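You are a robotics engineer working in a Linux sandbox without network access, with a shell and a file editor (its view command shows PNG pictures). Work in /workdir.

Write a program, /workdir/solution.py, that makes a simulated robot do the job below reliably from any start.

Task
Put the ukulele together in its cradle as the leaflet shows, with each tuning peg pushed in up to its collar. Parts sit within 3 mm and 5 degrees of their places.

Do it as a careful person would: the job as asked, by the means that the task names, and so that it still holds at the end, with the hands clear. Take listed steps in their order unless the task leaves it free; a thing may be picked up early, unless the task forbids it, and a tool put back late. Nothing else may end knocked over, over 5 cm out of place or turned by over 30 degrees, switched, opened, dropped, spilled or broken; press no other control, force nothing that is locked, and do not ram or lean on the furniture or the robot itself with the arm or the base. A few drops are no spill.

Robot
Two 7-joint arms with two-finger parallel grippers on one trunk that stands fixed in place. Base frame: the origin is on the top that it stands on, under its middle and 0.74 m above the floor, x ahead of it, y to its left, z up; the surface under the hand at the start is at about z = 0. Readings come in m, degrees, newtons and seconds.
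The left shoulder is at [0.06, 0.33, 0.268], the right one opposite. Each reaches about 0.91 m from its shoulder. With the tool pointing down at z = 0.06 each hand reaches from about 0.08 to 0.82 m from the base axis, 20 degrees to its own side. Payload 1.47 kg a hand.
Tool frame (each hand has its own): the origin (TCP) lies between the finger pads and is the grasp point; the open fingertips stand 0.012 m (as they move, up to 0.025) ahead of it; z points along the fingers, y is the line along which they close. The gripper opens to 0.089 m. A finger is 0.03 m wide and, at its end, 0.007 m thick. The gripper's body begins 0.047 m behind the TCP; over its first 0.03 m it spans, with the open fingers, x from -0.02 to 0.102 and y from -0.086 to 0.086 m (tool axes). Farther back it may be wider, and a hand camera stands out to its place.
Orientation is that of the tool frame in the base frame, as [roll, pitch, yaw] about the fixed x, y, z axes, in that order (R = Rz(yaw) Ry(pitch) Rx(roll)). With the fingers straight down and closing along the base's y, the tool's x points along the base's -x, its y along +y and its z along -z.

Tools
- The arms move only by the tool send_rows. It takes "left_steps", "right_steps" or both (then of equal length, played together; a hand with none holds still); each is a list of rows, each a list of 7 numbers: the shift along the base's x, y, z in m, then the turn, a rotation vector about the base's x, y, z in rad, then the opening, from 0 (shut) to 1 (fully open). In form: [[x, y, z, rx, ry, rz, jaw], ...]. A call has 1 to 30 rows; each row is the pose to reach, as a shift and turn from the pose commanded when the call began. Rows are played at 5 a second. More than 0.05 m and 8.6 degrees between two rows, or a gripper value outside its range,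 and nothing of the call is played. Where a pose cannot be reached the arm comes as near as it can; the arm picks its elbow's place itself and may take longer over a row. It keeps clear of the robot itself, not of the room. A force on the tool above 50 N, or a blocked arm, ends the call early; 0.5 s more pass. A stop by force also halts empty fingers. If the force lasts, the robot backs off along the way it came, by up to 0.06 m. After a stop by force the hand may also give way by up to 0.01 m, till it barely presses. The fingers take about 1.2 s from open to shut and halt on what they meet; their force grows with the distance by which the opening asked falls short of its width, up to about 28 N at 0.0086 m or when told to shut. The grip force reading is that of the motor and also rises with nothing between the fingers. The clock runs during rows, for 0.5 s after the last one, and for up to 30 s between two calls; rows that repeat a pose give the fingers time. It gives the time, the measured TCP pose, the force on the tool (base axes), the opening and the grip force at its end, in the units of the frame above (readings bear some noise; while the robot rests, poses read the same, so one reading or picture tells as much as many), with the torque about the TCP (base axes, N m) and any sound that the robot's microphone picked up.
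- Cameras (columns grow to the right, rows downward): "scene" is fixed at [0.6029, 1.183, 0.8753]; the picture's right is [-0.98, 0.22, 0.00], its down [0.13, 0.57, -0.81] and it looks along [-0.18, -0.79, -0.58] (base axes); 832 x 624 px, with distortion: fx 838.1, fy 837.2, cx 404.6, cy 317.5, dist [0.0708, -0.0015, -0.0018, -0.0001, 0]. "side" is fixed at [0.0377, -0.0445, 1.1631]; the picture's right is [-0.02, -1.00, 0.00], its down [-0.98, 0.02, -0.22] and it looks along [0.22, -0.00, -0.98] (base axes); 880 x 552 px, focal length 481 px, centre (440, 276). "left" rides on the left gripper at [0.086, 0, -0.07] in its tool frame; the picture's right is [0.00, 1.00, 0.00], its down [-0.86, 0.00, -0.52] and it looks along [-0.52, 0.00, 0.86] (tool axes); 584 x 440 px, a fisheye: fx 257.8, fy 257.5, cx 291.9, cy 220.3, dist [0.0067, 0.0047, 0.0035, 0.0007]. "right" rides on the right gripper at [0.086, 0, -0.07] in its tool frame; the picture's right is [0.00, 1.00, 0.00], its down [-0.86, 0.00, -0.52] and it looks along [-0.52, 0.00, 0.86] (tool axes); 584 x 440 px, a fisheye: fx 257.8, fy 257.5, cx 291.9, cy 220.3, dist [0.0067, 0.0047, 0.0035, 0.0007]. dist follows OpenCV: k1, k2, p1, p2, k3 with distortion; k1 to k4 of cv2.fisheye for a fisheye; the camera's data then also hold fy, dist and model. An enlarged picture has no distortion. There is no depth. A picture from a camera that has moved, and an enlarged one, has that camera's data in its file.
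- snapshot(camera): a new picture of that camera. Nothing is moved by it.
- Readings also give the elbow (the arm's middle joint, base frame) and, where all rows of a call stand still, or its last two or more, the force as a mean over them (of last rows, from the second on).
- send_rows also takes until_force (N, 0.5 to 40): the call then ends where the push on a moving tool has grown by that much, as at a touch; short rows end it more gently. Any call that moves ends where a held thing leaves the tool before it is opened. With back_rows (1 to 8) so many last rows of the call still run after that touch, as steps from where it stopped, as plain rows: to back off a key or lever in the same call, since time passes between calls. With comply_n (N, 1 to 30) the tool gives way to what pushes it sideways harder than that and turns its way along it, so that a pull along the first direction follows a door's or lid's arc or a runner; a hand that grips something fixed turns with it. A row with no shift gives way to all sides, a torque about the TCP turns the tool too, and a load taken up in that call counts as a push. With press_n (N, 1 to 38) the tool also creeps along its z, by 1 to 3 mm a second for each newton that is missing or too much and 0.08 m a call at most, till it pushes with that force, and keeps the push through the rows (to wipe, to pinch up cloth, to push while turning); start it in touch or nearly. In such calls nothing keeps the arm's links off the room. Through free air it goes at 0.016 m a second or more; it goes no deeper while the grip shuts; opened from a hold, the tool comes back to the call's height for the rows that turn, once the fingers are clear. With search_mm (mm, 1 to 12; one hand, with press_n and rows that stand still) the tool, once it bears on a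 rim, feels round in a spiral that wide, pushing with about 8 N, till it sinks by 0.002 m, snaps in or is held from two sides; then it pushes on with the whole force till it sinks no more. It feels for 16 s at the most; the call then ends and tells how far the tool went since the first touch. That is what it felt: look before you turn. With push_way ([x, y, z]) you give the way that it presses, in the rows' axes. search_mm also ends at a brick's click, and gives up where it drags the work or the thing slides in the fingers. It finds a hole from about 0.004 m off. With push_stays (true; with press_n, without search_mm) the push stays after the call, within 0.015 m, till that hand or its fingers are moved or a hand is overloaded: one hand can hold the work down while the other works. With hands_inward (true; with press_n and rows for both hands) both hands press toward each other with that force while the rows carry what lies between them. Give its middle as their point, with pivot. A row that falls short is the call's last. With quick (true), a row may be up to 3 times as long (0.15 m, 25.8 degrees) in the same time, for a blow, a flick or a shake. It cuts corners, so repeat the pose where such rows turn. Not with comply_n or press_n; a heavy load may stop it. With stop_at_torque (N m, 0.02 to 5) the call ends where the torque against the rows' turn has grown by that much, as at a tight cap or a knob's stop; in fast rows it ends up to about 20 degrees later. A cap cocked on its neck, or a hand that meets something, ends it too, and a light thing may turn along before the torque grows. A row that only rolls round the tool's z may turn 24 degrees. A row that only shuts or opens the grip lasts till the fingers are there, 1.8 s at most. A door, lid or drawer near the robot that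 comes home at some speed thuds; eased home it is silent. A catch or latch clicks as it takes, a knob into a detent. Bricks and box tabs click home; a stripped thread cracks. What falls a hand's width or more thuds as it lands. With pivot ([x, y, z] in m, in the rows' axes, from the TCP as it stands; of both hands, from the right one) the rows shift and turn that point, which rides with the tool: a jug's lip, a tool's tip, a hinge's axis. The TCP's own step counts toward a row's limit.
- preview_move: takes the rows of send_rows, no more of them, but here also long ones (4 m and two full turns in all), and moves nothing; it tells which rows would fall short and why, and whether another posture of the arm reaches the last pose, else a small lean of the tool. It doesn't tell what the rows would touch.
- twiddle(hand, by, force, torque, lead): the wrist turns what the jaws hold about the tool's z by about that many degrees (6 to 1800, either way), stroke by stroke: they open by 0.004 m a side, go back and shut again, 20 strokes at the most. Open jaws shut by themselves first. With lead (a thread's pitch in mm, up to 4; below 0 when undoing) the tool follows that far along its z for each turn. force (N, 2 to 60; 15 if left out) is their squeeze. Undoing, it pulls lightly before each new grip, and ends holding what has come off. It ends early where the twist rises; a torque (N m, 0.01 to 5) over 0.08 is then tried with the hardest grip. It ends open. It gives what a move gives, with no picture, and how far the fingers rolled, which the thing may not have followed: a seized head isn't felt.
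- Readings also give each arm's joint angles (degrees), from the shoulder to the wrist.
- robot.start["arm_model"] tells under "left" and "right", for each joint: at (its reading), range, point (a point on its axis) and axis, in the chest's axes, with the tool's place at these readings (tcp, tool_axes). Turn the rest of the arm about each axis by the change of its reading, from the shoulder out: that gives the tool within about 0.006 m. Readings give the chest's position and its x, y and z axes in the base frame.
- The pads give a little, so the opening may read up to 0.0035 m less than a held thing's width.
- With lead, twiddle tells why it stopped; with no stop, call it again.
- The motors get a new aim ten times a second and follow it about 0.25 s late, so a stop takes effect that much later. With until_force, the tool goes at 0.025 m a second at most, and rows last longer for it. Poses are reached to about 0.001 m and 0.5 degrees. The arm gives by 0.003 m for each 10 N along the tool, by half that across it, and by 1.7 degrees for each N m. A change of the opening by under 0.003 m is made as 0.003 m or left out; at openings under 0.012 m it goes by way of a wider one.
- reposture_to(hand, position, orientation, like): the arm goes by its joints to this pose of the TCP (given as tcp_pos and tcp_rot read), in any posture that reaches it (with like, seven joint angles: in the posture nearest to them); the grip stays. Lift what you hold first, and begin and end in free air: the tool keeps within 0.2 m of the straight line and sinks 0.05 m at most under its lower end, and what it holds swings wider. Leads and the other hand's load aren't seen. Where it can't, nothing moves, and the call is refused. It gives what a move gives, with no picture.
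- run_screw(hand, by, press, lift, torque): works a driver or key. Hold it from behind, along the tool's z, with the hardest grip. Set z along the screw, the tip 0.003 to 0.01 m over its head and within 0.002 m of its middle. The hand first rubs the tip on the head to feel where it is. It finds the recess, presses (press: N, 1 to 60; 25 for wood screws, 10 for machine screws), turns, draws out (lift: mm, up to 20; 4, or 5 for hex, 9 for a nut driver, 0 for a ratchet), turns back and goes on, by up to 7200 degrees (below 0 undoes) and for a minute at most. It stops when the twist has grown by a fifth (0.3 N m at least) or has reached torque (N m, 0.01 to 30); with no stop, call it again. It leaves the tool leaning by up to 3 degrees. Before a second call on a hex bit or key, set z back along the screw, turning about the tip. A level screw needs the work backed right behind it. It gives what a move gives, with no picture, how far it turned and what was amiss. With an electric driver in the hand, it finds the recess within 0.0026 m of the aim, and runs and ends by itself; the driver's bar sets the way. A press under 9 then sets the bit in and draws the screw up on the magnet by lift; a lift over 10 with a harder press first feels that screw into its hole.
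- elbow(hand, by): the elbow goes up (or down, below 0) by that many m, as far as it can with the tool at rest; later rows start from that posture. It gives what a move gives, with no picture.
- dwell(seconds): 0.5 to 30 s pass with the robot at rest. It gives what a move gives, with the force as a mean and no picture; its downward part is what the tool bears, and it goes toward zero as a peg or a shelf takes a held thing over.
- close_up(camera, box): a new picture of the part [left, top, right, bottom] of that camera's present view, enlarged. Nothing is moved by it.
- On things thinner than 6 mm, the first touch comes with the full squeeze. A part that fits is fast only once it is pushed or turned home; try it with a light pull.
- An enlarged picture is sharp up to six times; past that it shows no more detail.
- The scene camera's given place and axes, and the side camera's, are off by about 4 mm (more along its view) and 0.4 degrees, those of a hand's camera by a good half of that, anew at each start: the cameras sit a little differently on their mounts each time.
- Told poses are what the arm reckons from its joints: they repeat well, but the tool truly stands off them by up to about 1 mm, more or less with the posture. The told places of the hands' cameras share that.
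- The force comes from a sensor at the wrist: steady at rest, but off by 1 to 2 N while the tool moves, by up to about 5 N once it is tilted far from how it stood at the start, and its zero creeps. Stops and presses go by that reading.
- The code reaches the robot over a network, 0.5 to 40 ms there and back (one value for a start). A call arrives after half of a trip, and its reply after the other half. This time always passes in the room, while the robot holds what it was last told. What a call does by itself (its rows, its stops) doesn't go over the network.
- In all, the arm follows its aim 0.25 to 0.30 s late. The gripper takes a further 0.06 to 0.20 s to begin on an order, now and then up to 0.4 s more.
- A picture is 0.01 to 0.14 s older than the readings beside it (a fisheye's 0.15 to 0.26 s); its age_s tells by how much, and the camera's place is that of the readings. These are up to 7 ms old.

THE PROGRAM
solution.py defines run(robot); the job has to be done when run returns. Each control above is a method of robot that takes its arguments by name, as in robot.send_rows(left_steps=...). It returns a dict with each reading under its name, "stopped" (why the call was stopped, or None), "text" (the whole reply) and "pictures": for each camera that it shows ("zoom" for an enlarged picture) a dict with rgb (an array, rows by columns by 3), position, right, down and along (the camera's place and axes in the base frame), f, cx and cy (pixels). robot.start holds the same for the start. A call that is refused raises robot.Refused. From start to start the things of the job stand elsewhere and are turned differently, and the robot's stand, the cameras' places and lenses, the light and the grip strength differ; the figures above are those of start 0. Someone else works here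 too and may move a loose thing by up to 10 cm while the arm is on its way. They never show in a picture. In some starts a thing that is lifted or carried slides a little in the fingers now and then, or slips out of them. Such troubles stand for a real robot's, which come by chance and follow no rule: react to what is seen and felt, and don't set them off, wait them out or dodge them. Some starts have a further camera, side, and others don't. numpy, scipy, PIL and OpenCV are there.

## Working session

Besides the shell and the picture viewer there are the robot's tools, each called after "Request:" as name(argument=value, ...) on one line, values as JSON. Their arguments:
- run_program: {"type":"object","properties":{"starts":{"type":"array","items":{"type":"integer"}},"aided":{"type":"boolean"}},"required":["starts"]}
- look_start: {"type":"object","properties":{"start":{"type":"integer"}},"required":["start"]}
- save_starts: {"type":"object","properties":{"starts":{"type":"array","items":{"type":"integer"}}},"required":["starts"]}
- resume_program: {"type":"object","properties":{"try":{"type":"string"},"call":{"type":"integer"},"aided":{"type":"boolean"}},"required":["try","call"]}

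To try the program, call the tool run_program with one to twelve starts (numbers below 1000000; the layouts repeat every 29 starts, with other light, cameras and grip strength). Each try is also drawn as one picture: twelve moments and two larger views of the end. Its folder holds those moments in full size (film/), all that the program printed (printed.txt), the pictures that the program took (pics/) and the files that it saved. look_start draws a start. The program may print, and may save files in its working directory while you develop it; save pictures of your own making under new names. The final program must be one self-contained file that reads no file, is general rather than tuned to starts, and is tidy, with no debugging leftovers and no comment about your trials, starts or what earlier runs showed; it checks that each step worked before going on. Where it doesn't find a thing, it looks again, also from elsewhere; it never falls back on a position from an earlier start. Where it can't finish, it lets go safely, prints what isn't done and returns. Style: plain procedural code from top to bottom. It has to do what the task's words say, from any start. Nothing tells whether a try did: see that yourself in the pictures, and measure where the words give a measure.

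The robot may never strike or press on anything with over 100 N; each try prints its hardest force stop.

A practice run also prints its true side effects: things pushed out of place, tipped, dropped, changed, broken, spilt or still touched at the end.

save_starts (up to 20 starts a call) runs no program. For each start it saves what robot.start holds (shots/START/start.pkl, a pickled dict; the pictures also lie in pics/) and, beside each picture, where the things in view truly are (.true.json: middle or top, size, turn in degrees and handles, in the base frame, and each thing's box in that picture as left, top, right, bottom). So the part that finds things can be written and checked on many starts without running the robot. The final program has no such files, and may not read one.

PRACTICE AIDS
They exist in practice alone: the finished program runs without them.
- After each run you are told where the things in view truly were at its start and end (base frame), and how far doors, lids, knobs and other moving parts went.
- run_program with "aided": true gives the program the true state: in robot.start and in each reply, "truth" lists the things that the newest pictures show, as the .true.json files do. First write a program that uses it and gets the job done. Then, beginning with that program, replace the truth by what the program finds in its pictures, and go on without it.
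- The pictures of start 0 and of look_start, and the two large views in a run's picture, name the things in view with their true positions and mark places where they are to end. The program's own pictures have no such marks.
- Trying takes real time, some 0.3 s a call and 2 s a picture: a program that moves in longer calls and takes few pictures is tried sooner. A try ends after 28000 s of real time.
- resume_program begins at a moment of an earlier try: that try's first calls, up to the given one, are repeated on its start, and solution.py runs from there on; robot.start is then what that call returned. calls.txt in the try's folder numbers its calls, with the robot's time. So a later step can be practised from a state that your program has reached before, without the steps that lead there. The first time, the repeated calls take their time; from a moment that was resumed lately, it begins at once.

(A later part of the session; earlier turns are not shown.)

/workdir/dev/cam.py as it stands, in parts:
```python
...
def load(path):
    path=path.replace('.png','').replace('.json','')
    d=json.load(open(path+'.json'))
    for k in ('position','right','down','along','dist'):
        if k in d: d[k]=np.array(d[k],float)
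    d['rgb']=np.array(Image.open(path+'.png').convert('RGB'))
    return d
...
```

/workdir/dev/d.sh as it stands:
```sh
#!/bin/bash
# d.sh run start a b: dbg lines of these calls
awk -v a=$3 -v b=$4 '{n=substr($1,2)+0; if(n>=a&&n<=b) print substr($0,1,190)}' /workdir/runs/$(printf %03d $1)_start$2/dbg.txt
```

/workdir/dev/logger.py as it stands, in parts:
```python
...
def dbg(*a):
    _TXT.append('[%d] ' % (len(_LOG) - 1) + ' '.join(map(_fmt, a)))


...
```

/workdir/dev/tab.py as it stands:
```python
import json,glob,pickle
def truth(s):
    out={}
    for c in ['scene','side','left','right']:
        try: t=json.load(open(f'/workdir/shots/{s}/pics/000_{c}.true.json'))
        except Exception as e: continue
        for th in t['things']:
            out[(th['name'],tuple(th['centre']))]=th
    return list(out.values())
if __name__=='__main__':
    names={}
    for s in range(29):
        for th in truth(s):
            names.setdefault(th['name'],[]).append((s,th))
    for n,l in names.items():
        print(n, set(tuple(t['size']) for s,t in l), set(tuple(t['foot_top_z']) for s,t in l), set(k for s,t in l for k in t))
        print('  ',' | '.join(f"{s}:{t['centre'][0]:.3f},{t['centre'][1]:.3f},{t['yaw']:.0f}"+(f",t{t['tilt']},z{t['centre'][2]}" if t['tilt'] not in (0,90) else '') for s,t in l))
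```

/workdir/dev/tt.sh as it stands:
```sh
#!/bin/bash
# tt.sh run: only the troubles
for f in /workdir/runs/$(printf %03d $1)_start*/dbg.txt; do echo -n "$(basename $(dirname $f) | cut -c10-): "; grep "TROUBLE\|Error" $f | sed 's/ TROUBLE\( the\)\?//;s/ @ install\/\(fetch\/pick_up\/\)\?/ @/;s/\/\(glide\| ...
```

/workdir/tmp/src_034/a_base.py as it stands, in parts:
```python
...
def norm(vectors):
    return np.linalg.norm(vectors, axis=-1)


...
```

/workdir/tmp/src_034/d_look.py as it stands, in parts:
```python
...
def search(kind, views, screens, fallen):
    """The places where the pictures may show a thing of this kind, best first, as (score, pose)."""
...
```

Request:
run_program(starts=[256,269,270,271,275,277,283,291])

```text
start 256: the program ran to its end; ended at 2523 s after 1562 calls; force stops 0; side effects: none; picture: runs/034_start256/film.png
truly, at the start (base frame, m): spruce brace middle [0.192, -0.417, 0.008], turned 121.0 degrees; ukulele neck middle [0.475, -0.147, 0.03], turned -90.0 degrees; spruce soundboard middle [0.309, 0.44, 0.019], turned -135.0 degrees; rosette ring middle [0.593, -0.271, 0.006], turned 54.0 degrees; ukulele bridge middle [0.285, -0.235, 0.005], turned 60.0 degrees; fretboard middle [0.478, 0.158, 0.017], turned -92.0 degrees; white saddle middle [0.112, 0.101, 0.008], turned -166.0 degrees; black string guide middle [0.267, -0.336, 0.008], turned 1.0 degrees; tuning peg middle [0.314, -0.382, 0.02], turned -90.0 degrees; tuning peg middle [0.394, -0.382, 0.02], turned -90.0 degrees; tuning peg middle [0.314, -0.438, 0.02], turned -90.0 degrees; tuning peg middle [0.386, -0.424, 0.015], turned -90.0 degrees; leaflet middle [0.656, 0.076, 0.133], turned -93.0 degrees; ukulele body middle [0.32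, 0.13, 0.034], turned -90.0 degrees
truly, at the end (base frame, m): spruce brace middle [0.32, 0.15, 0.052], turned 89.0 degrees; ukulele neck middle [0.318, -0.127, 0.044], turned -90.0 degrees; spruce soundboard middle [0.32, 0.13, 0.062], turned -91.0 degrees; rosette ring middle [0.318, 0.085, 0.061], turned -142.0 degrees; ukulele bridge middle [0.32, 0.182, 0.068], turned -91.0 degrees; fretboard middle [0.318, -0.061, 0.066], turned -90.0 degrees; white saddle middle [0.321, 0.182, 0.074], turned -91.0 degrees; black string guide middle [0.318, -0.166, 0.065], turned -89.0 degrees; tuning peg middle [0.347, -0.207, 0.048], turned 91.0 degrees; tuning peg middle [0.29, -0.207, 0.048], turned -90.0 degrees; tuning peg middle [0.29, -0.252, 0.048], turned -90.0 degrees; tuning peg middle [0.347, -0.252, 0.048], turned 90.0 degrees
The ukulele is assembled.

start 269: the program ran to its end; ended at 4067 s after 2073 calls; force stops 0; side effects: none; picture: runs/034_start269/film.png
truly, at the start (base frame, m): spruce brace middle [0.228, -0.271, 0.008], turned -90.0 degrees; ukulele neck middle [0.425, -0.147, 0.03], turned -90.0 degrees; spruce soundboard middle [0.274, 0.448, 0.02], turned 116.0 degrees; rosette ring middle [0.072, -0.181, 0.006], turned 130.0 degrees; ukulele bridge middle [0.325, -0.206, 0.005], turned 98.0 degrees; fretboard middle [0.428, 0.151, 0.017], turned -89.0 degrees; white saddle middle [0.218, -0.135, 0.008], turned 126.0 degrees; black string guide middle [0.263, -0.031, 0.016], turned -162.0 degrees; tuning peg middle [0.264, -0.382, 0.02], turned -90.0 degrees; tuning peg middle [0.344, -0.382, 0.02], turned -90.0 degrees; tuning peg middle [0.264, -0.438, 0.02], turned -90.0 degrees; tuning peg middle [0.338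, -0.426, 0.015], turned -90.0 degrees; leaflet middle [0.607, 0.073, 0.133], turned -88.0 degrees; ukulele body middle [0.27, 0.13, 0.034], turned -90.0 degrees
truly, at the end (base frame, m): spruce brace middle [0.269, 0.151, 0.052], turned 90.0 degrees; ukulele neck middle [0.27, -0.127, 0.044], turned -90.0 degrees; spruce soundboard middle [0.291, 0.162, 0.062], turned -88.0 degrees; rosette ring middle [0.291, 0.112, 0.06], turned 156.0 degrees; ukulele bridge middle [0.26, 0.191, 0.075], turned -156.0 degrees; fretboard middle [0.27, -0.062, 0.066], turned -90.0 degrees; white saddle middle [0.248, 0.167, 0.065], turned -134.0 degrees; black string guide middle [0.271, -0.167, 0.065], turned -90.0 degrees; tuning peg middle [0.3, -0.252, 0.048], turned -90.0 degrees; tuning peg middle [0.242, -0.252, 0.048], turned -90.0 degrees; tuning peg middle [0.242, -0.207, 0.048], turned -90.0 degrees; tuning peg middle [0.299, -0.207, 0.048], turned 90.0 degrees
Stopped, because the fingers missed the rosette. Not fitted: rosette.

start 270: the program ran to its end; ended at 2232 s after 1471 calls; force stops 0; side effects: none; picture: runs/034_start270/film.png
truly, at the start (base frame, m): spruce brace middle [0.178, -0.196, 0.008], turned -46.0 degrees; ukulele neck middle [0.475, -0.097, 0.03], turned -90.0 degrees; spruce soundboard middle [0.408, 0.475, 0.022], turned 82.0 degrees; rosette ring middle [0.474, -0.423, 0.006], turned 9.0 degrees; ukulele bridge middle [0.589, -0.279, 0.005], turned -83.0 degrees; fretboard middle [0.484, 0.202, 0.017], turned -91.0 degrees; white saddle middle [0.197, 0.15, 0.008], turned 80.0 degrees; black string guide middle [0.359, 0.018, 0.014], turned -87.0 degrees; tuning peg middle [0.314, -0.332, 0.02], turned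 -90.0 degrees; tuning peg middle [0.385, -0.346, 0.015], turned -91.0 degrees; tuning peg middle [0.314, -0.388, 0.02], turned -90.0 degrees; tuning peg middle [0.394, -0.388, 0.02], turned -90.0 degrees; leaflet middle [0.644, 0.076, 0.133], turned -96.0 degrees; ukulele body middle [0.32, 0.18, 0.034], turned -90.0 degrees
truly, at the end (base frame, m): spruce brace middle [0.32, 0.201, 0.052], turned -91.0 degrees; ukulele neck middle [0.318, -0.076, 0.044], turned -90.0 degrees; spruce soundboard middle [0.32, 0.181, 0.062], turned -91.0 degrees; rosette ring middle [0.32, 0.136, 0.061], turned -6.0 degrees; ukulele bridge middle [0.321, 0.234, 0.068], turned -91.0 degrees; fretboard middle [0.318, -0.01, 0.066], turned -90.0 degrees; white saddle middle [0.321, 0.234, 0.074], turned 90.0 degrees; black string guide middle [0.318, -0.115, 0.065], turned 90.0 degrees; tuning peg middle [0.289, -0.156, 0.048], turned -90.0 degrees; tuning peg middle [0.347, -0.201, 0.048], turned 90.0 degrees; tuning peg middle [0.347, -0.156, 0.048], turned 90.0 degrees; tuning peg middle [0.289, -0.201, 0.048], turned -90.0 degrees
The ukulele is assembled.

start 271: the program ran to its end; ended at 2696 s after 1659 calls; force stops 1, the hardest at 50 N; side effects: none; picture: runs/034_start271/film.png
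truly, at the start (base frame, m): spruce brace middle [0.171, -0.418, 0.008], turned 156.0 degrees; ukulele neck middle [0.383, 0.059, 0.021], turned 178.0 degrees; spruce soundboard middle [0.284, 0.544, 0.02], turned 144.0 degrees; rosette ring middle [0.568, -0.309, 0.006], turned 136.0 degrees; ukulele bridge middle [0.113, -0.167, 0.005], turned -146.0 degrees; fretboard middle [0.48, 0.259, 0.017], turned -90.0 degrees; white saddle middle [0.263, -0.128, 0.008], turned -131.0 degrees; black string guide middle [0.179, 0.215, 0.008], turned -124.0 degrees; tuning peg middle [0.322, -0.295, 0.011], turned -82.0 degrees; tuning peg middle [0.394, -0.282, 0.02], turned -90.0 degrees; tuning peg middle [0.314, -0.338, 0.02], turned -90.0 degrees; tuning peg middle [0.394, -0.338, 0.02], turned -90.0 degrees; leaflet middle [0.653, 0.075, 0.133], turned -90.0 degrees; ukulele body middle [0.32, 0.23, 0.034], turned -90.0 degrees
truly, at the end (base frame, m): spruce brace middle [0.32, 0.251, 0.052], turned 90.0 degrees; ukulele neck middle [0.319, -0.026, 0.044], turned -90.0 degrees; spruce soundboard middle [0.32, 0.231, 0.062], turned -90.0 degrees; rosette ring middle [0.32, 0.187, 0.061], turned -82.0 degrees; ukulele bridge middle [0.32, 0.283, 0.068], turned 90.0 degrees; fretboard middle [0.319, 0.04, 0.066], turned -90.0 degrees; white saddle middle [0.321, 0.283, 0.074], turned -90.0 degrees; black string guide middle [0.32, -0.065, 0.065], turned 90.0 degrees; tuning peg middle [0.348, -0.15, 0.048], turned 90.0 degrees; tuning peg middle [0.291, -0.151, 0.048], turned -90.0 degrees; tuning peg middle [0.29, -0.106, 0.048], turned -90.0 degrees; tuning peg middle [0.348, -0.105, 0.048], turned 91.0 degrees
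The ukulele is assembled.

start 275: the program ran to its end; ended at 1986 s after 1288 calls; force stops 0; side effects: none; picture: runs/034_start275/film.png
truly, at the start (base frame, m): spruce brace middle [0.13, -0.103, 0.008], turned -40.0 degrees; ukulele neck middle [0.475, -0.097, 0.03], turned -90.0 degrees; spruce soundboard middle [0.327, 0.538, 0.017], turned 139.0 degrees; rosette ring middle [0.195, -0.287, 0.006], turned 118.0 degrees; ukulele bridge middle [0.394, -0.187, 0.005], turned -168.0 degrees; fretboard middle [0.48, 0.209, 0.017], turned -90.0 degrees; white saddle middle [0.206, 0.102, 0.012], turned -68.0 degrees; black string guide middle [0.16, 0.019, 0.008], turned 58.0 degrees; tuning peg middle [0.314, -0.332, 0.02], turned -90.0 degrees; tuning peg middle [0.394, -0.332, 0.02], turned -90.0 degrees; tuning peg middle [0.314, -0.388, 0.02], turned -90.0 degrees; tuning peg middle [0.386, -0.371, 0.011], turned -91.0 degrees; leaflet middle [0.65, -0.016, 0.133], turned -94.0 degrees; ukulele body middle [0.32, 0.18, 0.034], turned -90.0 degrees
truly, at the end (base frame, m): spruce brace middle [0.321, 0.2, 0.052], turned -90.0 degrees; ukulele neck middle [0.321, -0.077, 0.044], turned -90.0 degrees; spruce soundboard middle [0.32, 0.18, 0.062], turned -90.0 degrees; rosette ring middle [0.32, 0.135, 0.061], turned 131.0 degrees; ukulele bridge middle [0.32, 0.233, 0.068], turned -90.0 degrees; fretboard middle [0.321, -0.011, 0.066], turned -91.0 degrees; white saddle middle [0.321, 0.233, 0.074], turned -90.0 degrees; black string guide middle [0.32, -0.117, 0.065], turned 90.0 degrees; tuning peg middle [0.292, -0.157, 0.048], turned -90.0 degrees; tuning peg middle [0.292, -0.202, 0.048], turned -90.0 degrees;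 tuning peg middle [0.349, -0.157, 0.048], turned 90.0 degrees; tuning peg middle [0.349, -0.202, 0.048], turned 90.0 degrees
The ukulele is assembled.

start 277: the program ran to its end; ended at 2369 s after 1476 calls; force stops 0; side effects: none; picture: runs/034_start277/film.png
truly, at the start (base frame, m): spruce brace middle [0.168, -0.439, 0.008], turned -24.0 degrees; ukulele neck middle [0.475, -0.097, 0.03], turned -90.0 degrees; spruce soundboard middle [0.272, 0.491, 0.021], turned 48.0 degrees; rosette ring middle [0.28, -0.236, 0.006], turned -143.0 degrees; ukulele bridge middle [0.158, -0.211, 0.005], turned 159.0 degrees; fretboard middle [0.48, 0.209, 0.017], turned -90.0 degrees; white saddle middle [0.08, 0.095, 0.008], turned 69.0 degrees; black string guide middle [0.356, 0.025, 0.015], turned 99.0 degrees; tuning peg middle [0.314, -0.332, 0.02], turned -90.0 degrees; tuning peg middle [0.388, -0.35, 0.011], turned -91.0 degrees; tuning peg middle [0.314, -0.388, 0.02], turned -90.0 degrees; tuning peg middle [0.394, -0.388, 0.02], turned -90.0 degrees; leaflet middle [0.649, 0.071, 0.133], turned -88.0 degrees; ukulele body middle [0.32, 0.18, 0.034], turned -90.0 degrees
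truly, at the end (base frame, m): spruce brace middle [0.32, 0.201, 0.052], turned -90.0 degrees; ukulele neck middle [0.32, -0.075, 0.044], turned -90.0 degrees; spruce soundboard middle [0.32, 0.182, 0.062], turned -90.0 degrees; rosette ring middle [0.32, 0.137, 0.061], turned -152.0 degrees; ukulele bridge middle [0.32, 0.234, 0.068], turned 90.0 degrees; fretboard middle [0.319, -0.01, 0.066], turned -90.0 degrees; white saddle middle [0.321, 0.234, 0.074], turned 90.0 degrees; black string guide middle [0.32, -0.115, 0.065], turned -90.0 degrees; tuning peg middle [0.291, -0.155, 0.048], turned -90.0 degrees; tuning peg middle [0.349, -0.2, 0.048], turned -90.0 degrees; tuning peg middle [0.349, -0.155, 0.048], turned 90.0 degrees; tuning peg middle [0.292, -0.201, 0.048], turned -90.0 degrees
The ukulele is assembled.

start 283: the program ran to its end; ended at 2177 s after 1377 calls; force stops 0; side effects: none; picture: runs/034_start283/film.png
truly, at the start (base frame, m): spruce brace middle [0.238, -0.255, 0.008], turned 14.0 degrees; ukulele neck middle [0.425, -0.147, 0.03], turned -90.0 degrees; spruce soundboard middle [0.348, 0.468, 0.018], turned -14.0 degrees; rosette ring middle [0.304, -0.557, 0.006], turned -16.0 degrees; ukulele bridge middle [0.322, -0.176, 0.005], turned 104.0 degrees; fretboard middle [0.43, 0.159, 0.017], turned -90.0 degrees; white saddle middle [0.272, -0.06, 0.016], turned -149.0 degrees; black string guide middle [0.11, -0.25, 0.008], turned 49.0 degrees; tuning peg middle [0.27, -0.383, 0.02], turned -86.0 degrees; tuning peg middle [0.344, -0.382, 0.02], turned -90.0 degrees; tuning peg middle [0.271, -0.424, 0.012], turned -94.0 degrees; tuning peg middle [0.337, -0.421, 0.011], turned -87.0 degrees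; leaflet middle [0.592, 0.055, 0.133], turned -90.0 degrees; ukulele body middle [0.27, 0.13, 0.034], turned -90.0 degrees
truly, at the end (base frame, m): spruce brace middle [0.269, 0.151, 0.052], turned -90.0 degrees; ukulele neck middle [0.27, -0.126, 0.044], turned -90.0 degrees; spruce soundboard middle [0.27, 0.132, 0.062], turned -90.0 degrees; rosette ring middle [0.269, 0.087, 0.061], turned -3.0 degrees; ukulele bridge middle [0.27, 0.184, 0.068], turned 90.0 degrees; fretboard middle [0.27, -0.06, 0.066], turned -90.0 degrees; white saddle middle [0.27, 0.184, 0.074], turned 90.0 degrees; black string guide middle [0.271, -0.165, 0.065], turned 90.0 degrees; tuning peg middle [0.242, -0.251, 0.048], turned -90.0 degrees; tuning peg middle [0.241, -0.205, 0.048], turned -90.0 degrees; tuning peg middle [0.299, -0.205, 0.048], turned 90.0 degrees; tuning peg middle [0.299, -0.25, 0.048], turned 90.0 degrees
The ukulele is assembled.

start 291: the program ran to its end; ended at 2026 s after 1310 calls; force stops 0; side effects: none; picture: runs/034_start291/film.png
truly, at the start (base frame, m): spruce brace middle [0.12, -0.221, 0.008], turned -90.0 degrees; ukulele neck middle [0.425, -0.147, 0.03], turned -90.0 degrees; spruce soundboard middle [0.327, 0.442, 0.02], turned -2.0 degrees; rosette ring middle [0.287, -0.27, 0.006], turned -9.0 degrees; ukulele bridge middle [0.429, -0.336, 0.005], turned -97.0 degrees; fretboard middle [0.43, 0.159, 0.017], turned -90.0 degrees; white saddle middle [0.149, 0.122, 0.002], turned -71.0 degrees; black string guide middle [0.161, -0.364, 0.008], turned -43.0 degrees; tuning peg middle [0.266, -0.382, 0.02], turned -87.0 degrees; tuning peg middle [0.344, -0.382, 0.02], turned -90.0 degrees; tuning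 peg middle [0.264, -0.438, 0.02], turned -90.0 degrees; tuning peg middle [0.344, -0.438, 0.02], turned -90.0 degrees; leaflet middle [0.601, -0.002, 0.133], turned -94.0 degrees; ukulele body middle [0.27, 0.13, 0.034], turned -90.0 degrees
truly, at the end (base frame, m): spruce brace middle [0.27, 0.151, 0.052], turned -90.0 degrees; ukulele neck middle [0.268, -0.125, 0.044], turned -90.0 degrees; spruce soundboard middle [0.27, 0.132, 0.062], turned -90.0 degrees; rosette ring middle [0.27, 0.087, 0.061], turned -72.0 degrees; ukulele bridge middle [0.27, 0.184, 0.068], turned -90.0 degrees; fretboard middle [0.269, -0.059, 0.066], turned -90.0 degrees; white saddle middle [0.27, 0.184, 0.074], turned -91.0 degrees; black string guide middle [0.268, -0.164, 0.065], turned -90.0 degrees; tuning peg middle [0.297, -0.25, 0.048], turned 90.0 degrees; tuning peg middle [0.297, -0.205, 0.048], turned 90.0 degrees; tuning peg middle [0.239, -0.25, 0.048], turned -90.0 degrees; tuning peg middle [0.24, -0.205, 0.048], turned -90.0 degrees
The ukulele is assembled.
```

```bash
cd /workdir/dev; ./tt.sh 34 | cut -c1-1500; grep -h "examined rosette" ../runs/034_start*/dbg.txt | cut -c1-100; grep -n "force" ../runs/034_start271/dbg.txt | head
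```

```text
256: 
269: [587] peg slipped out of the fingers @install/fetch/set_down/travel/move;7x[628] fingers met something beside the peg @install/fetch/pick_up/grasp/close_on;[1114] peg slipped out of the fingers @install/bring_to_seat/step_aside/travel/fly;[1160] peg slipped out of the fingers @install/fetch/set_down/travel/fly;[1685] fingers missed the rosette @install/fetch/pick_up/grasp/close_on;[1704] right arm did not arrive: None @install/fetch/pick_up/grasp/close_on/move;[1716]re is no grip on the rosette @install/fetch/pick_up/drag_clear;[1770] fingers missed the rosette @install/fetch/pick_up/grasp/close_on;[1798] rosette slipped out of the fingers @install/bring_to_seat/step_aside/travel/fly;[1839] rosette slipped out of the fingers @install/fetch/pick_up/grasp/move;[1878] fingers missed the rosette @install/fetch/pick_up/grasp/close_on;[1898] rosette slipped out of the fingers @install/bring_to_seat/step_aside/travel/fly;2x[1930] fingers missed the rosette @install/fetch/pick_up/grasp/close_on;[1961] rosette is not where it was seen @install/fetch/pick_up/inspect/locate;5x[1993] fingers missed the rosette @install/fetch/pick_up/grasp/close_on;
270: [324] string guide is nowhere to be seen @ put_aside/find_again;[651] saddle is not home @install;
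271: [418] rosette slipped out of the fingers @install/bring_to_seat/step_aside/travel/fly/swing;[447] rosette slipped out of the fingers @install/fetch/pick_up/grasp/move;[481] fingers missed the rosette @install/fetch/pick_up/grasp/close_on;[501] left arm did not arrive: None @install/fetch/pick_up/grasp/close_on/move;[514] rosette is not where it was seen @install/fetch/pick_up/inspect/locate;2x[547] fingers missed the rosette @install/fetch/pick_up/grasp/close_on;[729] bridge is not where it was seen @install/fetch/pick_up/inspect/locate;
275: 
277: 2x[213] fingers met something beside the brace @install/fetch/pick_up/grasp/close_on;[1126] peg slipped out of the fingers @install/fetch/set_down/travel/fly/swing;
283: [988] left arm did not keep to its way @install/fetch/pick_up/inspect/step_aside/travel/fly/swing/swing;
291: 
[536] examined rosette True -0.76 [0.14 0.4 -0.86 -0.11 -0.24 0.02]
[1259] examined rosette False -0.76 [0.14 0.4 -0.86 -0.11 -0.24 0.02]
[1416] examined rosette True -0.24 [-0.1 -0.51 -0.54 0.22 0.84 -0.76]
[1488] examined rosette True -0.56 [-0.19 -0.51 -0.61 0.09 0.1 -0.91]
[1560] examined rosette True -0.53 [-0.19 -0.65 -0.68 0.35 -0.15 -0.76]
[477] examined rosette True -0.21 [-0.24 -0.55 -0.38 0.32 0.31 0.25]
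[1667] examined rosette False -0.48 [-4.98 0.72 -0.74 0.68 -0.22 0.95]
[724] examined rosette True -0.31 [-0.18 0.26 -0.57 0.02 -0.93 0.19]
[1469] examined rosette True -0.15 [-0.12 0.26 -0.39 -0.54 -0.34 0.11]
[848] examined rosette True -0.05 [0.04 -0.09 -0.42 0.23 1.1 0.08]
[1534] examined rosette False -0.05 [0.04 -0.09 -0.42 0.23 1.1 0.08]
[1657] examined rosette True 0.03 [0.12 0.18 -0.35 0.92 0.43 0.27]
[477] examined rosette True -0.39 [-0.07 0.08 -0.44 -0.08 0.09 -0.31]
[1217] examined rosette True -0.34 [0.05 0.12 -0.44 -0.28 0.07 -0.25]
[1286] examined rosette True -0.32 [0.03 0.05 -0.45 0.28 -0.2 -0.39]
[616] examined rosette True -0.31 [0.75 0.15 -0.43 -0.07 0.35 -0.3]
[1360] examined rosette False -0.31 [0.75 0.15 -0.43 -0.07 0.35 -0.3]
[1474] examined rosette True -0.19 [0.16 0.22 -0.45 0.62 0.3 -0.14]
[508] examined rosette True -0.33 [-0.19 0.42 -0.52 -0.21 0.47 -0.58]
[1374] examined rosette True -0.32 [-0.29 0.45 -0.47 -0.51 0.02 -0.4]
[534] examined rosette True -0.65 [-0.37 -0.32 -0.76 0.06 -0.31 -0.32]
[1308] examined rosette True -0.43 [-0.42 -0.3 -0.61 -0.2 -0.45 -0.07]
132:[478] SAYS stopped in row 3 (left hand): the force on the tool passed its limit at 50 N (the readings are from after the stop)
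```

View /workdir/runs/034_start269/film.png

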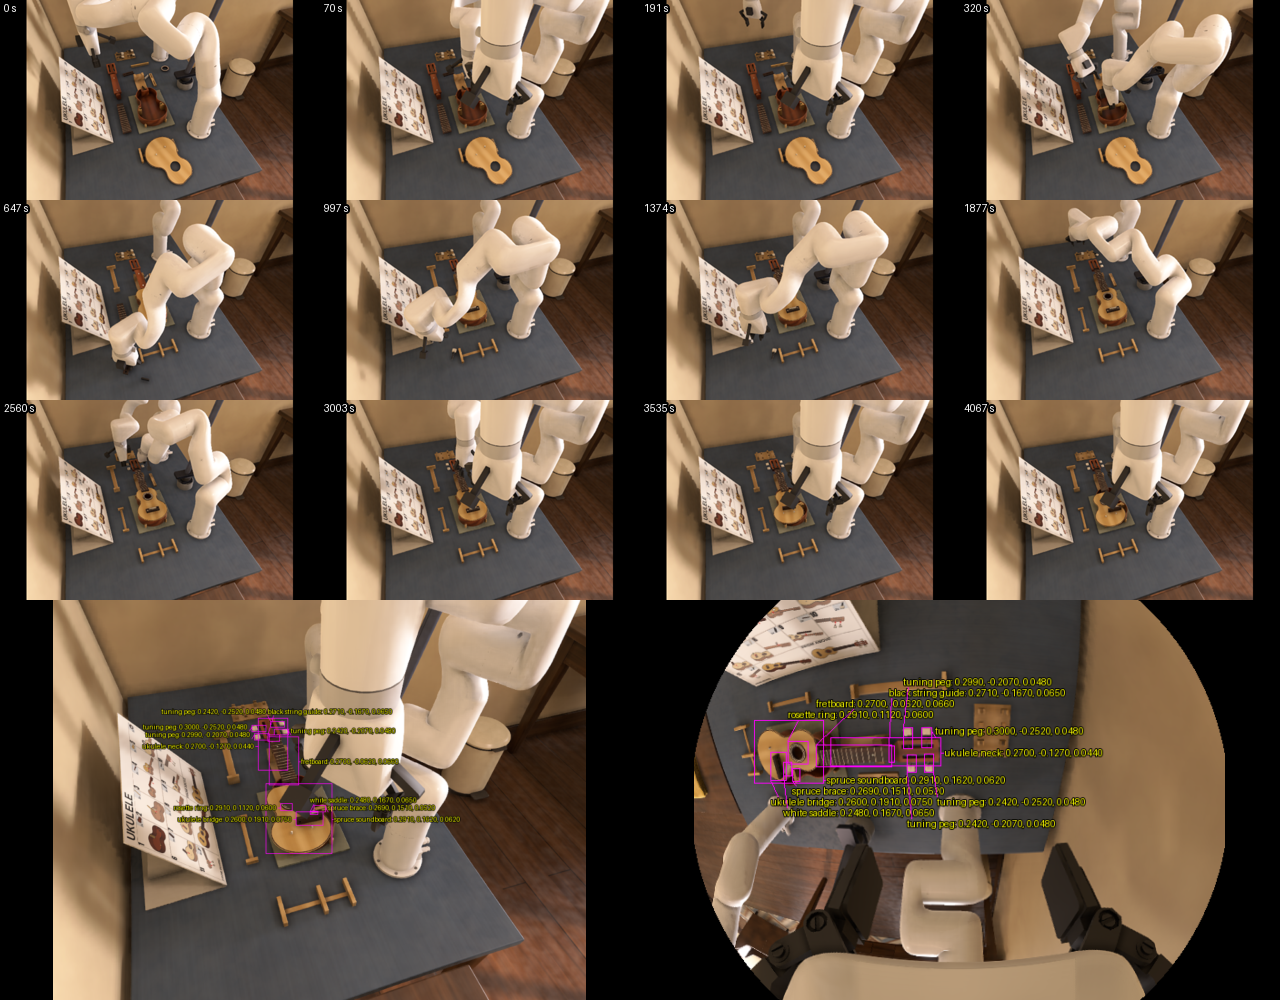

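```bash
cd /workdir/dev; ./d.sh 34 269 1660 1850 | cut -c1-170; echo; ./d.sh 34 271 395 600 | cut -c1-170
```

```text
[1667] sight 3 [0.92 0.85] host [-0.29 1.6 0.14 0.01 0.01 -0.48] part [-2.75 -2.65 -0.21 0.61 0.22 0.22]
[1667] examined rosette False -0.48 [-4.98 0.72 -0.74 0.68 -0.22 0.95]
[1667] sight 3 [0.92 0.65] host [-0.01 -0.0 -0.01 0.0 -0.02 0.0] part [-0.3 0.25 -0.03 0.19 0.34 -0.17]
[1667] examined bridge True -0.28 [0.07 -0.03 -0.34 -1.1 0.13 -0.42]
[1667] sight 3 [0.61 0.88] host [0.0 0.0 -0.01 0.0 -0.01 -0.0] part [-0.79 0.59 0.09 0.36 -0.11 -0.09]
[1667] examined saddle True 0.5 [0.51 0.24 0.38 -0.88 0.36 -0.13]
[1667] plan rosette right True 8.14 3.35 57.8 66.8 [0.0 0.0 18.24][180.0 0.0 180.0] [54.0 11.0 9.0 129.0 -2.0 40.0 -72.0]
[1678] resting [0.93]
[1678] locate rosette 0.93 [269.28 81.56 65.8][0.2 -0.41 76.05] moved [0.61 0.52]
[1678] plan rosette right True 9.8 5.29 57.8 66.8 [0.0 0.0 18.61][180.0 0.0 180.0] [70.0 11.0 -7.0 130.0 3.0 39.0 -60.0]
[1682] SAYS stopped in row 3 (right hand): the held thing left the tool
[1683] grasped 0.0 57.8 [-0.4 0.4 -0.4]
[1685] TROUBLE the fingers missed the rosette @ install/install/fetch/pick_up/grasp/close_on
[1689] plan rosette right True 10.02 5.29 57.8 66.8 [0.0 0.0 18.61][180.0 0.0 180.0] [65.0 11.0 -2.0 130.0 1.0 39.0 -44.0]
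[1697] resting [0.92]
[1697] locate rosette 0.92 [270.06 81.88 65.92][0.07 -0.42 76.02] moved [0.85 0.14]
[1697] plan rosette right True 9.44 5.29 57.8 66.8 [0.0 0.0 18.61][180.0 0.0 -0.0] [62.0 11.0 1.0 130.0 -0.0 39.0 -28.0]
[1702] grasped 0.0 57.8 [3.2 -0.4 6.1]
[1704] TROUBLE the right arm did not arrive: None @ install/install/fetch/pick_up/grasp/close_on/move/balk
[1708] plan rosette right True 9.96 5.29 57.8 66.8 [0.0 0.0 18.61][180.0 0.0 180.0] [66.0 11.0 -3.0 130.0 1.0 39.0 136.0]
[1716] resting [0.91]
[1716] locate rosette 0.91 [267.23 81.75 65.11][-0.0 -0.68 75.67] moved [2.94 0.43]
[1716] plan rosette
[1716] ways [10.25 10.05 10.33 10.06 9.28 8.61 8.07 7.81 8.46 9.18 9.42 9.61 9.57 9.4 9.82 10.18 10.12 10.36 9.9 9.24 9.39 9.73 10.12 10.44]
[1716] drag rosette right 2.04 [-40.0 -0.47 0.0] [266.95 105.44 89.66][180.0 0.0 -59.33]
[1716] TROUBLE there is no grip on the rosette @ install/install/fetch/pick_up/drag_clear/miss
[1731] still there? 0.84 [1.24 0.32]
[1731] plan rosette right True 8.4 3.35 57.8 66.8 [0.0 0.0 18.24][180.0 0.0 180.0] [72.0 10.0 -9.0 130.0 2.0 38.0 16.0]
[1739] resting [0.8]
[1739] locate rosette 0.8 [267.08 80.87 65.54][-0.32 -1.29 73.64] moved [0.85 2.04]
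[1739] plan rosette right True 16.45 9.43 57.8 66.8 [0.0 0.0 18.99][180.0 0.0 -0.0] [20.0 14.0 44.0 131.0 -16.0 39.0 -164.0]
[1747] resting [0.92]
[1747] locate rosette 0.92 [267.67 81.72 65.56][-0.06 -0.43 73.2] moved [1.04 0.99]
[1747] plan rosette right True 13.85 9.43 57.8 66.8 [0.0 0.0 18.99][180.0 0.0 -0.0] [63.0 11.0 -0.0 130.0 0.0 39.0 140.0]
[1755] resting [0.9]
[1755] locate rosette 0.9 [267.18 81.54 65.93][-0.03 0.32 72.81] moved [0.64 0.85]
[1755] plan rosette right True 8.27 3.35 57.8 66.8 [0.0 0.0 18.24][180.0 0.0 180.0] [66.0 11.0 -3.0 129.0 1.0 40.0 20.0]
[1763] resting [0.91]
[1763] locate rosette 0.91 [267.4 80.93 66.21][-0.37 -0.79 72.26] moved [0.71 1.29]
[1763] plan rosette right True 8.98 3.35 57.8 61.8 [0.0 0.0 18.24][180.0 0.0 180.0] [70.0 10.0 -6.0 131.0 1.0 38.0 20.0]
[1768] grasped 0.0 57.8 [-0.3 0.2 -1.0]
[1770] TROUBLE the fingers missed the rosette @ install/install/fetch/pick_up/grasp/close_on
[1774] plan rosette right True 9.38 3.35 57.8 61.8 [0.0 0.0 18.24][180.0 0.0 180.0] [70.0 10.0 -6.0 131.0 1.0 38.0 20.0]
[1782] resting [0.94]
[1782] locate rosette 0.94 [267.88 80.92 65.7][-0.07 -0.59 72.92] moved [0.7 0.76]
[1782] plan rosette right True 12.0 5.29 57.8 66.8 [0.0 0.0 18.61][180.0 0.0 180.0] [90.0 12.0 -27.0 130.0 9.0 39.0 164.0]
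[1790] resting [0.93]
[1790] locate rosette 0.93 [268.02 81.78 65.71][-0.05 -0.49 73.36] moved [0.87 0.45]
[1790] plan rosette right True 10.3 5.29 57.8 66.8 [0.0 0.0 18.61][180.0 0.0 -0.0] [76.0 11.0 -13.0 130.0 4.0 39.0 152.0]
[1795] grasped 58.0 57.8 [-0.7 0.1 2.3]
[1797] held 0.91 [0.24 -0.35 -0.56 0.13 0.25 -0.0]
[1798] SAYS stopped in row 4 (right hand): the held thing left the tool
[1798] TROUBLE the rosette slipped out of the fingers @ install/install/bring_to_seat/step_aside/travel/fly/glide/send/take_readings
[1813] still there? 0.31 [58.69 2.77]
[1813] found rosette [(0.63, [270.0, 86.0, 59.0]), (0.59, [267.0, 84.0, 77.0]), (0.1, [278.0, 26.0, 61.0])]
[1813] plan rosette
[1825] resting [0.88]
[1825] locate rosette 0.88 [270.2 83.32 69.08][2.19 -1.84 4.98] moved [17.68 173.22]
[1825] plan rosette right True 5.45 0.6 57.8 66.8 [-5.0 0.0 15.99][180.0 0.0 180.0] [70.0 11.0 -7.0 131.0 1.0 36.0 12.0]
[1833] resting [0.94]
[1833] locate rosette 0.94 [270.3 82.97 68.54][1.53 -1.63 5.1] moved [0.65 0.7]
[1833] plan rosette right True 5.23 0.6 57.8 66.8 [-5.0 0.0 15.99][180.0 0.0 180.0] [70.0 11.0 -7.0 130.0 1.0 37.0 12.0]
[1838] grasped 56.8 57.8 [-1.0 -0.6 4.8]
[1839] SAYS stopped in row 5 (right hand): the held thing left the tool
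[1839] TROUBLE the rosette slipped out of the fingers @ install/install/fetch/pick_up/grasp/move/glide/send/take_readings

[398] sight 2 [0.69 0.86 0.87] host [-0.13 0.47 -0.24 -0.03 0.03 -0.2] part [-0.03 0.01 0.01 -0.02 0.04 0.02]
[398] RESULT soundboard -0.31 [-0.15 -0.0 -0.4 -0.03 0.04 0.08]
[398] plan rosette right True 1.02 0.0 57.8 66.8 [0.0 0.0 15.24][180.0 0.0 -0.0] [1.0 26.0 2.0 119.0 1.0 37.0 92.0]
[409] resting [0.73 0.7]
[409] locate rosette 0.7 [566.38 -309.52 11.4][0.02 0.01 -0.45] moved [2.03 1.74]
[409] plan rosette right True 0.61 0.0 57.8 66.8 [0.0 0.0 15.24][180.0 0.0 -0.0] [2.0 25.0 1.0 120.0 -0.0 35.0 108.0]
[414] grasped 57.6 57.8 [0.3 0.2 0.1]
[416] held 0.91 [-0.42 0.57 -0.11 -0.13 0.15 -0.01]
[418] SAYS heard: thud
[418] SAYS stopped (right hand): the held thing left the tool
[418] TROUBLE the rosette slipped out of the fingers @ install/install/bring_to_seat/step_aside/travel/fly/swing/take_readings
[433] still there? 0.11 [27.77 11.16]
[433] found rosette [(0.76, [526.0, 3.0, 5.0]), (0.21, [483.0, 170.0, 10.0]), (0.11, [485.0, 193.0, 15.0])]
[433] plan rosette left toppled 5.17 0.56 45 54.0 [-5.61 -0.0 -28.44][0.0 -15.0 180.0] [54.0 31.0 -17.0 116.0 -5.0 24.0 -136.0]
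[441] resting [0.27 0.21 0.68 0.63]
[441] locate rosette 0.63 [526.31 2.5 -0.51][-179.99 0.01 14.95] moved [0.89 1.81]
[441] plan rosette left toppled 4.29 0.0 45 54.0 [-5.2 -0.0 -26.9][0.0 -15.0 180.0] [57.0 31.0 -19.0 118.0 1.0 21.0 -140.0]
[446] grasped 42.0 45 [-4.4 1.5 11.2]
[447] SAYS stopped in row 4 (left hand): the held thing left the tool
[447] TROUBLE the rosette slipped out of the fingers @ install/install/fetch/pick_up/grasp/move/glide/send/take_readings
[464] still there? 0.63 [10.36 2.93]
[464] plan rosette left toppled 5.41 0.0 45 54.0 [0.0 -0.0 -28.28][0.0 0.0 180.0] [39.0 35.0 -4.0 102.0 -0.0 43.0 -144.0]
[474] resting [0.23 0.23 0.71 0.64]
[474] locate rosette 0.64 [531.1 2.68 -0.19][180.0 -0.0 -0.55] moved [1.75 2.61]
[474] plan rosette left toppled 4.23 0.0 45 54.0 [-5.2 -0.0 -26.9][0.0 -15.0 180.0] [55.0 31.0 -18.0 117.0 -1.0 21.0 -140.0]
[478] SAYS stopped in row 3 (left hand): the force on the tool passed its limit at 50 N (the readings are from after the stop)
[479] grasped 0.0 45 [-0.5 1.2 3.1]
[481] TROUBLE the fingers missed the rosette @ install/install/fetch/pick_up/grasp/close_on
[486] plan rosette left toppled 4.63 0.0 45 54.0 [5.2 -0.0 -26.9][-0.0 -15.0 0.0] [55.0 31.0 -18.0 117.0 -1.0 21.0 -140.0]
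[494] resting [0.21 0.21 0.72 0.62]
[494] locate rosette 0.62 [536.92 -6.96 -0.52][-180.0 0.0 -0.14] moved [11.26 0.41]
[494] plan rosette left toppled 4.39 0.0 45 54.0 [-5.2 -0.0 -26.9][0.0 -15.0 180.0] [55.0 33.0 -18.0 114.0 1.0 23.0 -140.0]
[499] grasped 37.6 45 [-3.3 1.7 12.3]
[501] TROUBLE the left arm did not arrive: None @ install/install/fetch/pick_up/grasp/close_on/move/balk
[506] plan rosette right toppled 4.9 0.0 45 54.0 [-5.2 -0.0 -26.9][0.0 -15.0 180.0] [54.0 32.0 -18.0 116.0 -1.0 21.0 -140.0]
[514] resting [0.2 0.18 0.49 0.46]
[514] locate rosette 0.46 [541.62 -17.75 -0.16][179.96 -0.08 0.87] moved [11.78 1.02]
[514] TROUBLE the rosette is not where it was seen @ install/install/fetch/pick_up/inspect/locate/miss
[530] still there? 0.65 [11.25 2.09]
[530] plan rosette right toppled 6.08 1.03 45 54.0 [5.82 -0.0 -29.21][-0.0 -15.0 0.0] [45.0 30.0 -11.0 117.0 -4.0 21.0 -140.0]
[540] resting [0.25 0.21 0.73 0.66]
[540] locate rosette 0.66 [540.95 -17.89 -0.64][-179.99 0.01 -0.6] moved [2.21 2.13]
[540] plan rosette right toppled 4.59 0.0 45 54.0 [-5.2 -0.0 -26.9][0.0 -15.0 180.0] [52.0 31.0 -17.0 117.0 -2.0 21.0 -140.0]
[544] SAYS stopped in row 3 (right hand): the held thing left the tool
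[545] grasped 0.0 45 [-0.2 1.0 0.6]
[547] TROUBLE the fingers missed the rosette @ install/install/fetch/pick_up/grasp/close_on
[551] plan rosette right toppled 4.99 0.0 45 54.0 [-5.2 -0.0 -26.9][0.0 -15.0 180.0] [52.0 31.0 -17.0 117.0 -2.0 21.0 -140.0]
[559] resting [0.21 0.2 0.67 0.65]
[559] locate rosette 0.65 [547.09 -8.44 -0.47][-180.0 0.01 -0.93] moved [11.27 0.33]
[559] plan rosette right toppled 6.52 1.03 45 54.0 [5.82 -0.0 -29.21][-0.0 -15.0 0.0] [53.0 32.0 -17.0 115.0 -1.0 23.0 -140.0]
[563] SAYS stopped in row 1 (right hand): the held thing left the tool
[564] grasped 0.0 45 [0.3 0.8 0.0]
[566] TROUBLE the fingers missed the rosette @ install/install/fetch/pick_up/grasp/close_on
[570] plan rosette right toppled 6.92 1.03 45 54.0 [5.82 -0.0 -29.21][-0.0 -15.0 0.0] [53.0 32.0 -17.0 115.0 -1.0 23.0 -140.0]
[578] resting [0.21 0.18 0.66 0.63]
[578] locate rosette 0.63 [551.49 -0.02 -0.43][179.99 0.0 -1.48] moved [9.49 0.55]
[578] plan rosette
[578] ways [4.14 4.43 5.04 5.53 5.75 4.74 3.45 2.21 1.05 0.52 0.62 0.93 1.19 1.38 1.4 1.52 2.03 3.0 4.12 5.35 6.23 5.94 5.24 4.61]
[578] drag rosette right 1.24 [-27.54 29.01 0.0] [530.66 -11.34 35.78][-180.0 0.0 178.52]
[581] SAYS stopped in row 20 (right hand): touch
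[583] dragged [0.8 -0.1 2.5] [503.5 17.0 35.1][-179.9 0.2 178.4]
[600] still there? 0.65 [1.33 2.74]
[600] plan rosette left toppled 4.97 0.0 45 54.0 [5.2 -0.0 -26.9][0.0 15.0 180.0] [29.0 36.0 0.0 101.0 14.0 50.0 -132.0]
```

```bash
cd /workdir/dev; cat v2.py; ls ../runs/034_start269/pics | sed -n '1,4p'; ls ../runs/034_start269/pics | wc -l
```

```text
from t7 import *
import show
def views(n,s,calls):
    S=pickle.load(open('/workdir/runs/%03d_start%d/states.pkl'%(n,s),'rb'));z=pickle.loads(S[max([c for c in S if c<=calls[0]] or [min(S)])]);V=[]
    for c in calls:
        v=show.loadview(n,s,c,None);a=z['arms'][HANDS.index(v.hand)];v.pose=v.told@a['mount'];v.table=a['table'];V.append(v)
    return V
if __name__=='__main__':
    V=views(27,208,[346,350,354])+views(27,230,[881,885,889])
    sheet([draw(v,[]) for v in V],3,520)
000_left.json
000_left.png
000_right.json
000_right.png
778
```

```bash
cd /workdir/dev; ls ../runs/034_start256 ; cat > ros.py <<'E'
import sys,pickle,numpy as np,glob,re
from tab import truth
from scipy.spatial.transform import Rotation as R
D=[]
for f in sorted(glob.glob('/workdir/runs/0*_start*/dbg.txt')):
    run,st=map(int,re.findall(r'(\d+)_start(\d+)',f)[0]);T=open(f).read().split('\n')
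    num=lambda l:int(l[1:l.index(']')])
    pegs=[num(l) for l in T if 'RESULT peg' in l]
    res=[num(l) for l in T if 'RESULT rosette' in l]
    if len(pegs)<4 or not res or res[0]>pegs[0]: continue
    seat=max(r for r in res if r<pegs[0]);gr=[num(l) for l in T if re.search(r'grasped .* (57.8|45) ',l) and num(l)<seat]
    ex=[l for l in T if 'examined rosette' in l and num(l)>pegs[0]]
    ex0=[l for l in T if 'examined rosette' in l and num(l)<pegs[0]]
    cen=[l for l in T if 'centred' in l and num(l)<=seat]
    if not ex: continue
    L=pickle.load(open(f.replace('dbg.txt','log.pkl'),'rb'))
    y0=[t for t in truth(st%29) if t['name'].startswith('rosette')][0]['yaw']
    name,kw,r=L[gr[-1]];h='left' if 'left_steps' in kw else 'right'
    c=num(cen[-1]) if cen else seat-4
    while L[c][0]=='close_up': c-=1
    d=(R.from_euler('xyz',L[c][2][h+'_tcp_rot'],degrees=True)*R.from_euler('xyz',r[h+'_tcp_rot'],degrees=True).inv()).as_euler('xyz',degrees=True)[2]
    ty=[t['yaw'] for n,k,r in L[seat-3:seat+40] for t in r.get('truth') or [] if t['name'].startswith('rosette')]
    j='False' in ex[0];y=ty[-1] if ty else (y0+d+180)%360-180
    print(run,st,'JUMP' if j else '    ',len(gr),f'{(y0+d+180)%360-180:.0f}',ty[-1:] ,ex0[-1].split('[')[2][:17] if ex0 else '')
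    if len(gr)==1 or ty: D.append((y,j))
D=np.array(D,float)
for N in range(2,49):
    z=np.exp(1j*N*np.radians(D[:,0]));w=D[:,1]-D[:,1].mean();s=abs(w@z)/np.sqrt(w@w)
    if s>1.4: print(N,round(s,2),np.degrees(np.angle(w@z))/N)
E
python3 ros.py
```

```text
calls.txt
dbg.txt
film
film.png
log.pkl
pics
printed.txt
show.pkl
solution.py
states.pkl
24 154      1 -79 [] -0.02 -0.25 -0.51
24 159      1 -142 [] -0.01 -0.08 -0.56
24 165 JUMP 1 -64 [] -0.57 0.08 -0.37 
24 170 JUMP 1 -96 [] -0.48 -0.08 -0.68
24 171 JUMP 2 -155 [] -0.22 -0.1 -0.76 
24 172 JUMP 2 119 [] 0.16 0.66 -0.47 0
26 178 JUMP 3 -154 [-57.0] 0.17 0.23 -0.29 0
26 179      2 100 [176.0] 0.32 0.35 -0.55 -
26 190      2 157 [-71.0] -0.11 0.12 -0.77 
26 194      1 -112 [-113.0] -0.28 -0.48 -0.39
27 204      2 -83 [-94.0] 0.23 -0.23 -0.37 
27 209 JUMP 1 104 [104.0] 0.05 -0.42 -0.39 
27 211      1 -3 [-4.0] 0.19 -0.11 -0.57 
27 217 JUMP 1 -146 [-145.0] 0.23 0.2 -0.35 -0
27 225 JUMP 1 -89 [-88.0] -0.39 0.16 -0.34 
32 235 JUMP 1 137 [138.0] 0.23 0.27 -0.61 0
32 239      1 79 [83.0] -0.49 0.07 -0.84 
32 243      2 138 [46.0] 0.01 -0.38 -0.49 
32 249 JUMP 1 123 [123.0] 0.19 0.23 -0.51 -
32 250      1 -109 [-108.0] -0.17 0.32 -0.38 
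32 251      1 112 [112.0] 0.27 0.02 -0.6 1.
32 253      2 142 [86.0] -0.54 0.16 -0.57 
33 242      1 -143 [] 0.37 0.01 -0.41 0
33 255      1 85 [] 0.01 0.12 -0.48 0
33 260 JUMP 1 55 [] -0.35 -0.07 -0.6 
33 261 JUMP 1 7 [] -0.03 -0.01 -0.39
33 262 JUMP 2 141 [] -0.05 -0.32 -0.48
33 267      1 65 [] -0.02 0.03 -0.52 
34 256 JUMP 1 146 [] 0.14 0.4 -0.86 -0
34 269 JUMP 1 162 [] -0.24 -0.55 -0.38
34 270      1 -7 [] -0.18 0.26 -0.57 
34 271 JUMP 9 -148 [] 0.04 -0.09 -0.42 
34 275      1 131 [] -0.07 0.08 -0.44 
34 277 JUMP 2 -82 [] 0.75 0.15 -0.43 -
34 283      1 -6 [] -0.19 0.42 -0.52 
34 291      2 37 [] -0.37 -0.32 -0.76
11 1.79 5.802298272184988
16 2.64 7.624325494428112
21 1.89 4.087248680104256
32 1.44 1.224112444167546
44 1.75 -0.41728633712743074
```

```bash
cd /workdir/dev; grep -n "rosette" ../runs/034_start275/dbg.txt | head -8 | cut -c1-150; cat show.py | head -40
```

```text
11:[67] found rosette [(0.73, [195.0, -286.0, 7.0]), (0.14, [296.0, 113.0, 4.0]), (0.14, [274.0, 249.0, 6.0])]
89:[323] plan rosette left True 3.12 0.25 57.8 66.8 [-5.0 0.0 15.24][180.0 0.0 180.0] [77.0 44.0 -0.0 88.0 2.0 47.0 136.0]
91:[334] locate rosette 0.65 [195.26 -287.54 11.75][0.02 -0.04 0.79] moved [0.78 1.93]
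92:[334] plan rosette left True 3.23 0.25 57.8 66.8 [5.0 -0.0 15.24][180.0 0.0 -0.0] [75.0 45.0 3.0 86.0 -3.0 49.0 140.0]
101:[366] RESULT rosette -0.41 [-0.01 0.13 -0.43 -0.05 -0.04 -0.67]
142:[477] examined rosette True -0.39 [-0.07 0.08 -0.44 -0.08 0.09 -0.31]
516:[1217] examined rosette True -0.34 [0.05 0.12 -0.44 -0.28 0.07 -0.25]
541:[1286] examined rosette True -0.32 [0.03 0.05 -0.45 0.28 -0.2 -0.39]
# show.py run start call[:tag] ... : draws the fits logged at these calls
from t7 import *
def loadview(n,s,call,pose,_c={}):
    d=rundir(n,s)
    if d not in _c:
        L=pickle.load(open(d+'/log.pkl','rb'));F=sorted(glob.glob(d+'/pics/*_zoom.png'),key=lambda f:int(f.split('/')[-1].split('_')[0]))
        I=[i for i,(name,kw,r) in enumerate(L) if name=='close_up' and 'refused' not in r];_c[d]=L,dict(zip(I[::-1],F[::-1]))
    L,F=_c[d];c=load(F[call]);c.update(hand=L[call][1]['camera'],tag='wide',i=call);v=mk(c)
    if pose is not None: v.pose=pose
    r=[x[2] for x in L[:call+1] if 'left_tcp_pos' in x[2]][-1];v.tools={}
    for h in HANDS:
        T=shift(*r[h+'_tcp_pos']);T[:3,:3]=Rotation.from_euler('xyz',r[h+'_tcp_rot'],degrees=True).as_matrix();v.tools[h]=T
        v.screens.append((gripper_model(round(r[h+'_opening']*1e3),0,2),T))
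    return v
def entries(n,s):
    M=lambda a:CRADLE if a=='cradle' else KINDS[a].model
    for call,tag,vs,name,pose,scr in pickle.load(open(rundir(n,s)+'/show.pkl','rb')):
        yield Record(call=call,tag=tag,name=name,model=M(name),pose=pose,screens=[(M(a),p) for a,p in scr],views=lambda vs=vs:[loadview(n,s,c,p) for c,p in vs])
if __name__=='__main__':
    n=int(sys.argv[1]);ims=[];lab=[]
    for a in sys.argv[2:]:
        s,calls=a.split(':');s=int(s);E=list(entries(n,s))
        for c in calls.split(','):
            raw=c.endswith('r');c=int(c.rstrip('r'));e=[x for x in E if x.call==c]
            for v in (e[0].views() if e else [loadview(n,s,c,None)]):
                ims.append(draw(v,[] if raw else [(x.model,x.pose) for x in e],screens=[(x.model,x.pose) for x in e]+([q for q in e[0].screens if all(q[0] is not x.model for x in e)] if e else [])));lab.append(f'{s}:{v.i}')
    k=len(ims);sheet(ims,min(k,3) if k<=6 else 4 if k<=12 else 6,500 if k<=6 else 400 if k<=12 else 300,labels=lab)
```

```bash
cd /workdir/dev; cat > ros2.py <<'E'
import sys,pickle,numpy as np,glob,re
from tab import truth
from scipy.spatial.transform import Rotation as R
D=[]
for f in sorted(glob.glob('/workdir/runs/0*_start*/dbg.txt')):
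    run,st=map(int,re.findall(r'(\d+)_start(\d+)',f)[0]);T=open(f).read().split('\n')
    if run in(25,28,29,30,31): continue
    num=lambda l:int(l[1:l.index(']')])
    gr=[num(l) for l in T if re.search(r'grasped .* (57.8|57.6|58) ',l)]
    if not gr: continue
    try: L=pickle.load(open(f.replace('dbg.txt','log.pkl'),'rb'))
    except Exception: continue
    y0=[t for t in truth(st%29) if t['name'].startswith('rosette')][0]
    name,kw,r=L[gr[0]];h='left' if 'left_steps' in kw else 'right'
    if np.linalg.norm(np.subtract(r[h+'_tcp_pos'],y0['centre'])[:2])>.02: continue
    Rt=R.from_euler('xyz',r[h+'_tcp_rot'],degrees=True).as_matrix();ty=np.degrees(np.arctan2(Rt[1,1],Rt[0,1]))
    o=[L[gr[0]+k][2].get(h+'_opening',0)*1e3 for k in (-1,0,1)]
    D.append(((y0['yaw']-ty)%22.5,run,st,*o,r[h+'_grasp_force'],(y0['yaw']-ty)%360))
for d in sorted(D): print('%.1f %d %d  %.1f %.1f %.1f  %.1f'%d[:7])
D=np.array(D)
for N in range(2,49,2):
    z=np.exp(1j*N*np.radians(D[:,7]));w=D[:,4]-D[:,4].mean();s=abs(w@z)/np.sqrt(w@w)
    if s>1.4: print(N,round(s,2),np.degrees(np.angle(w@z))/N)
E
python3 ros2.py | column -c 200
```

```text
bash: column: command not found
Exception ignored on flushing sys.stdout:
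BrokenPipeError: [Errno 32] Broken pipe
```

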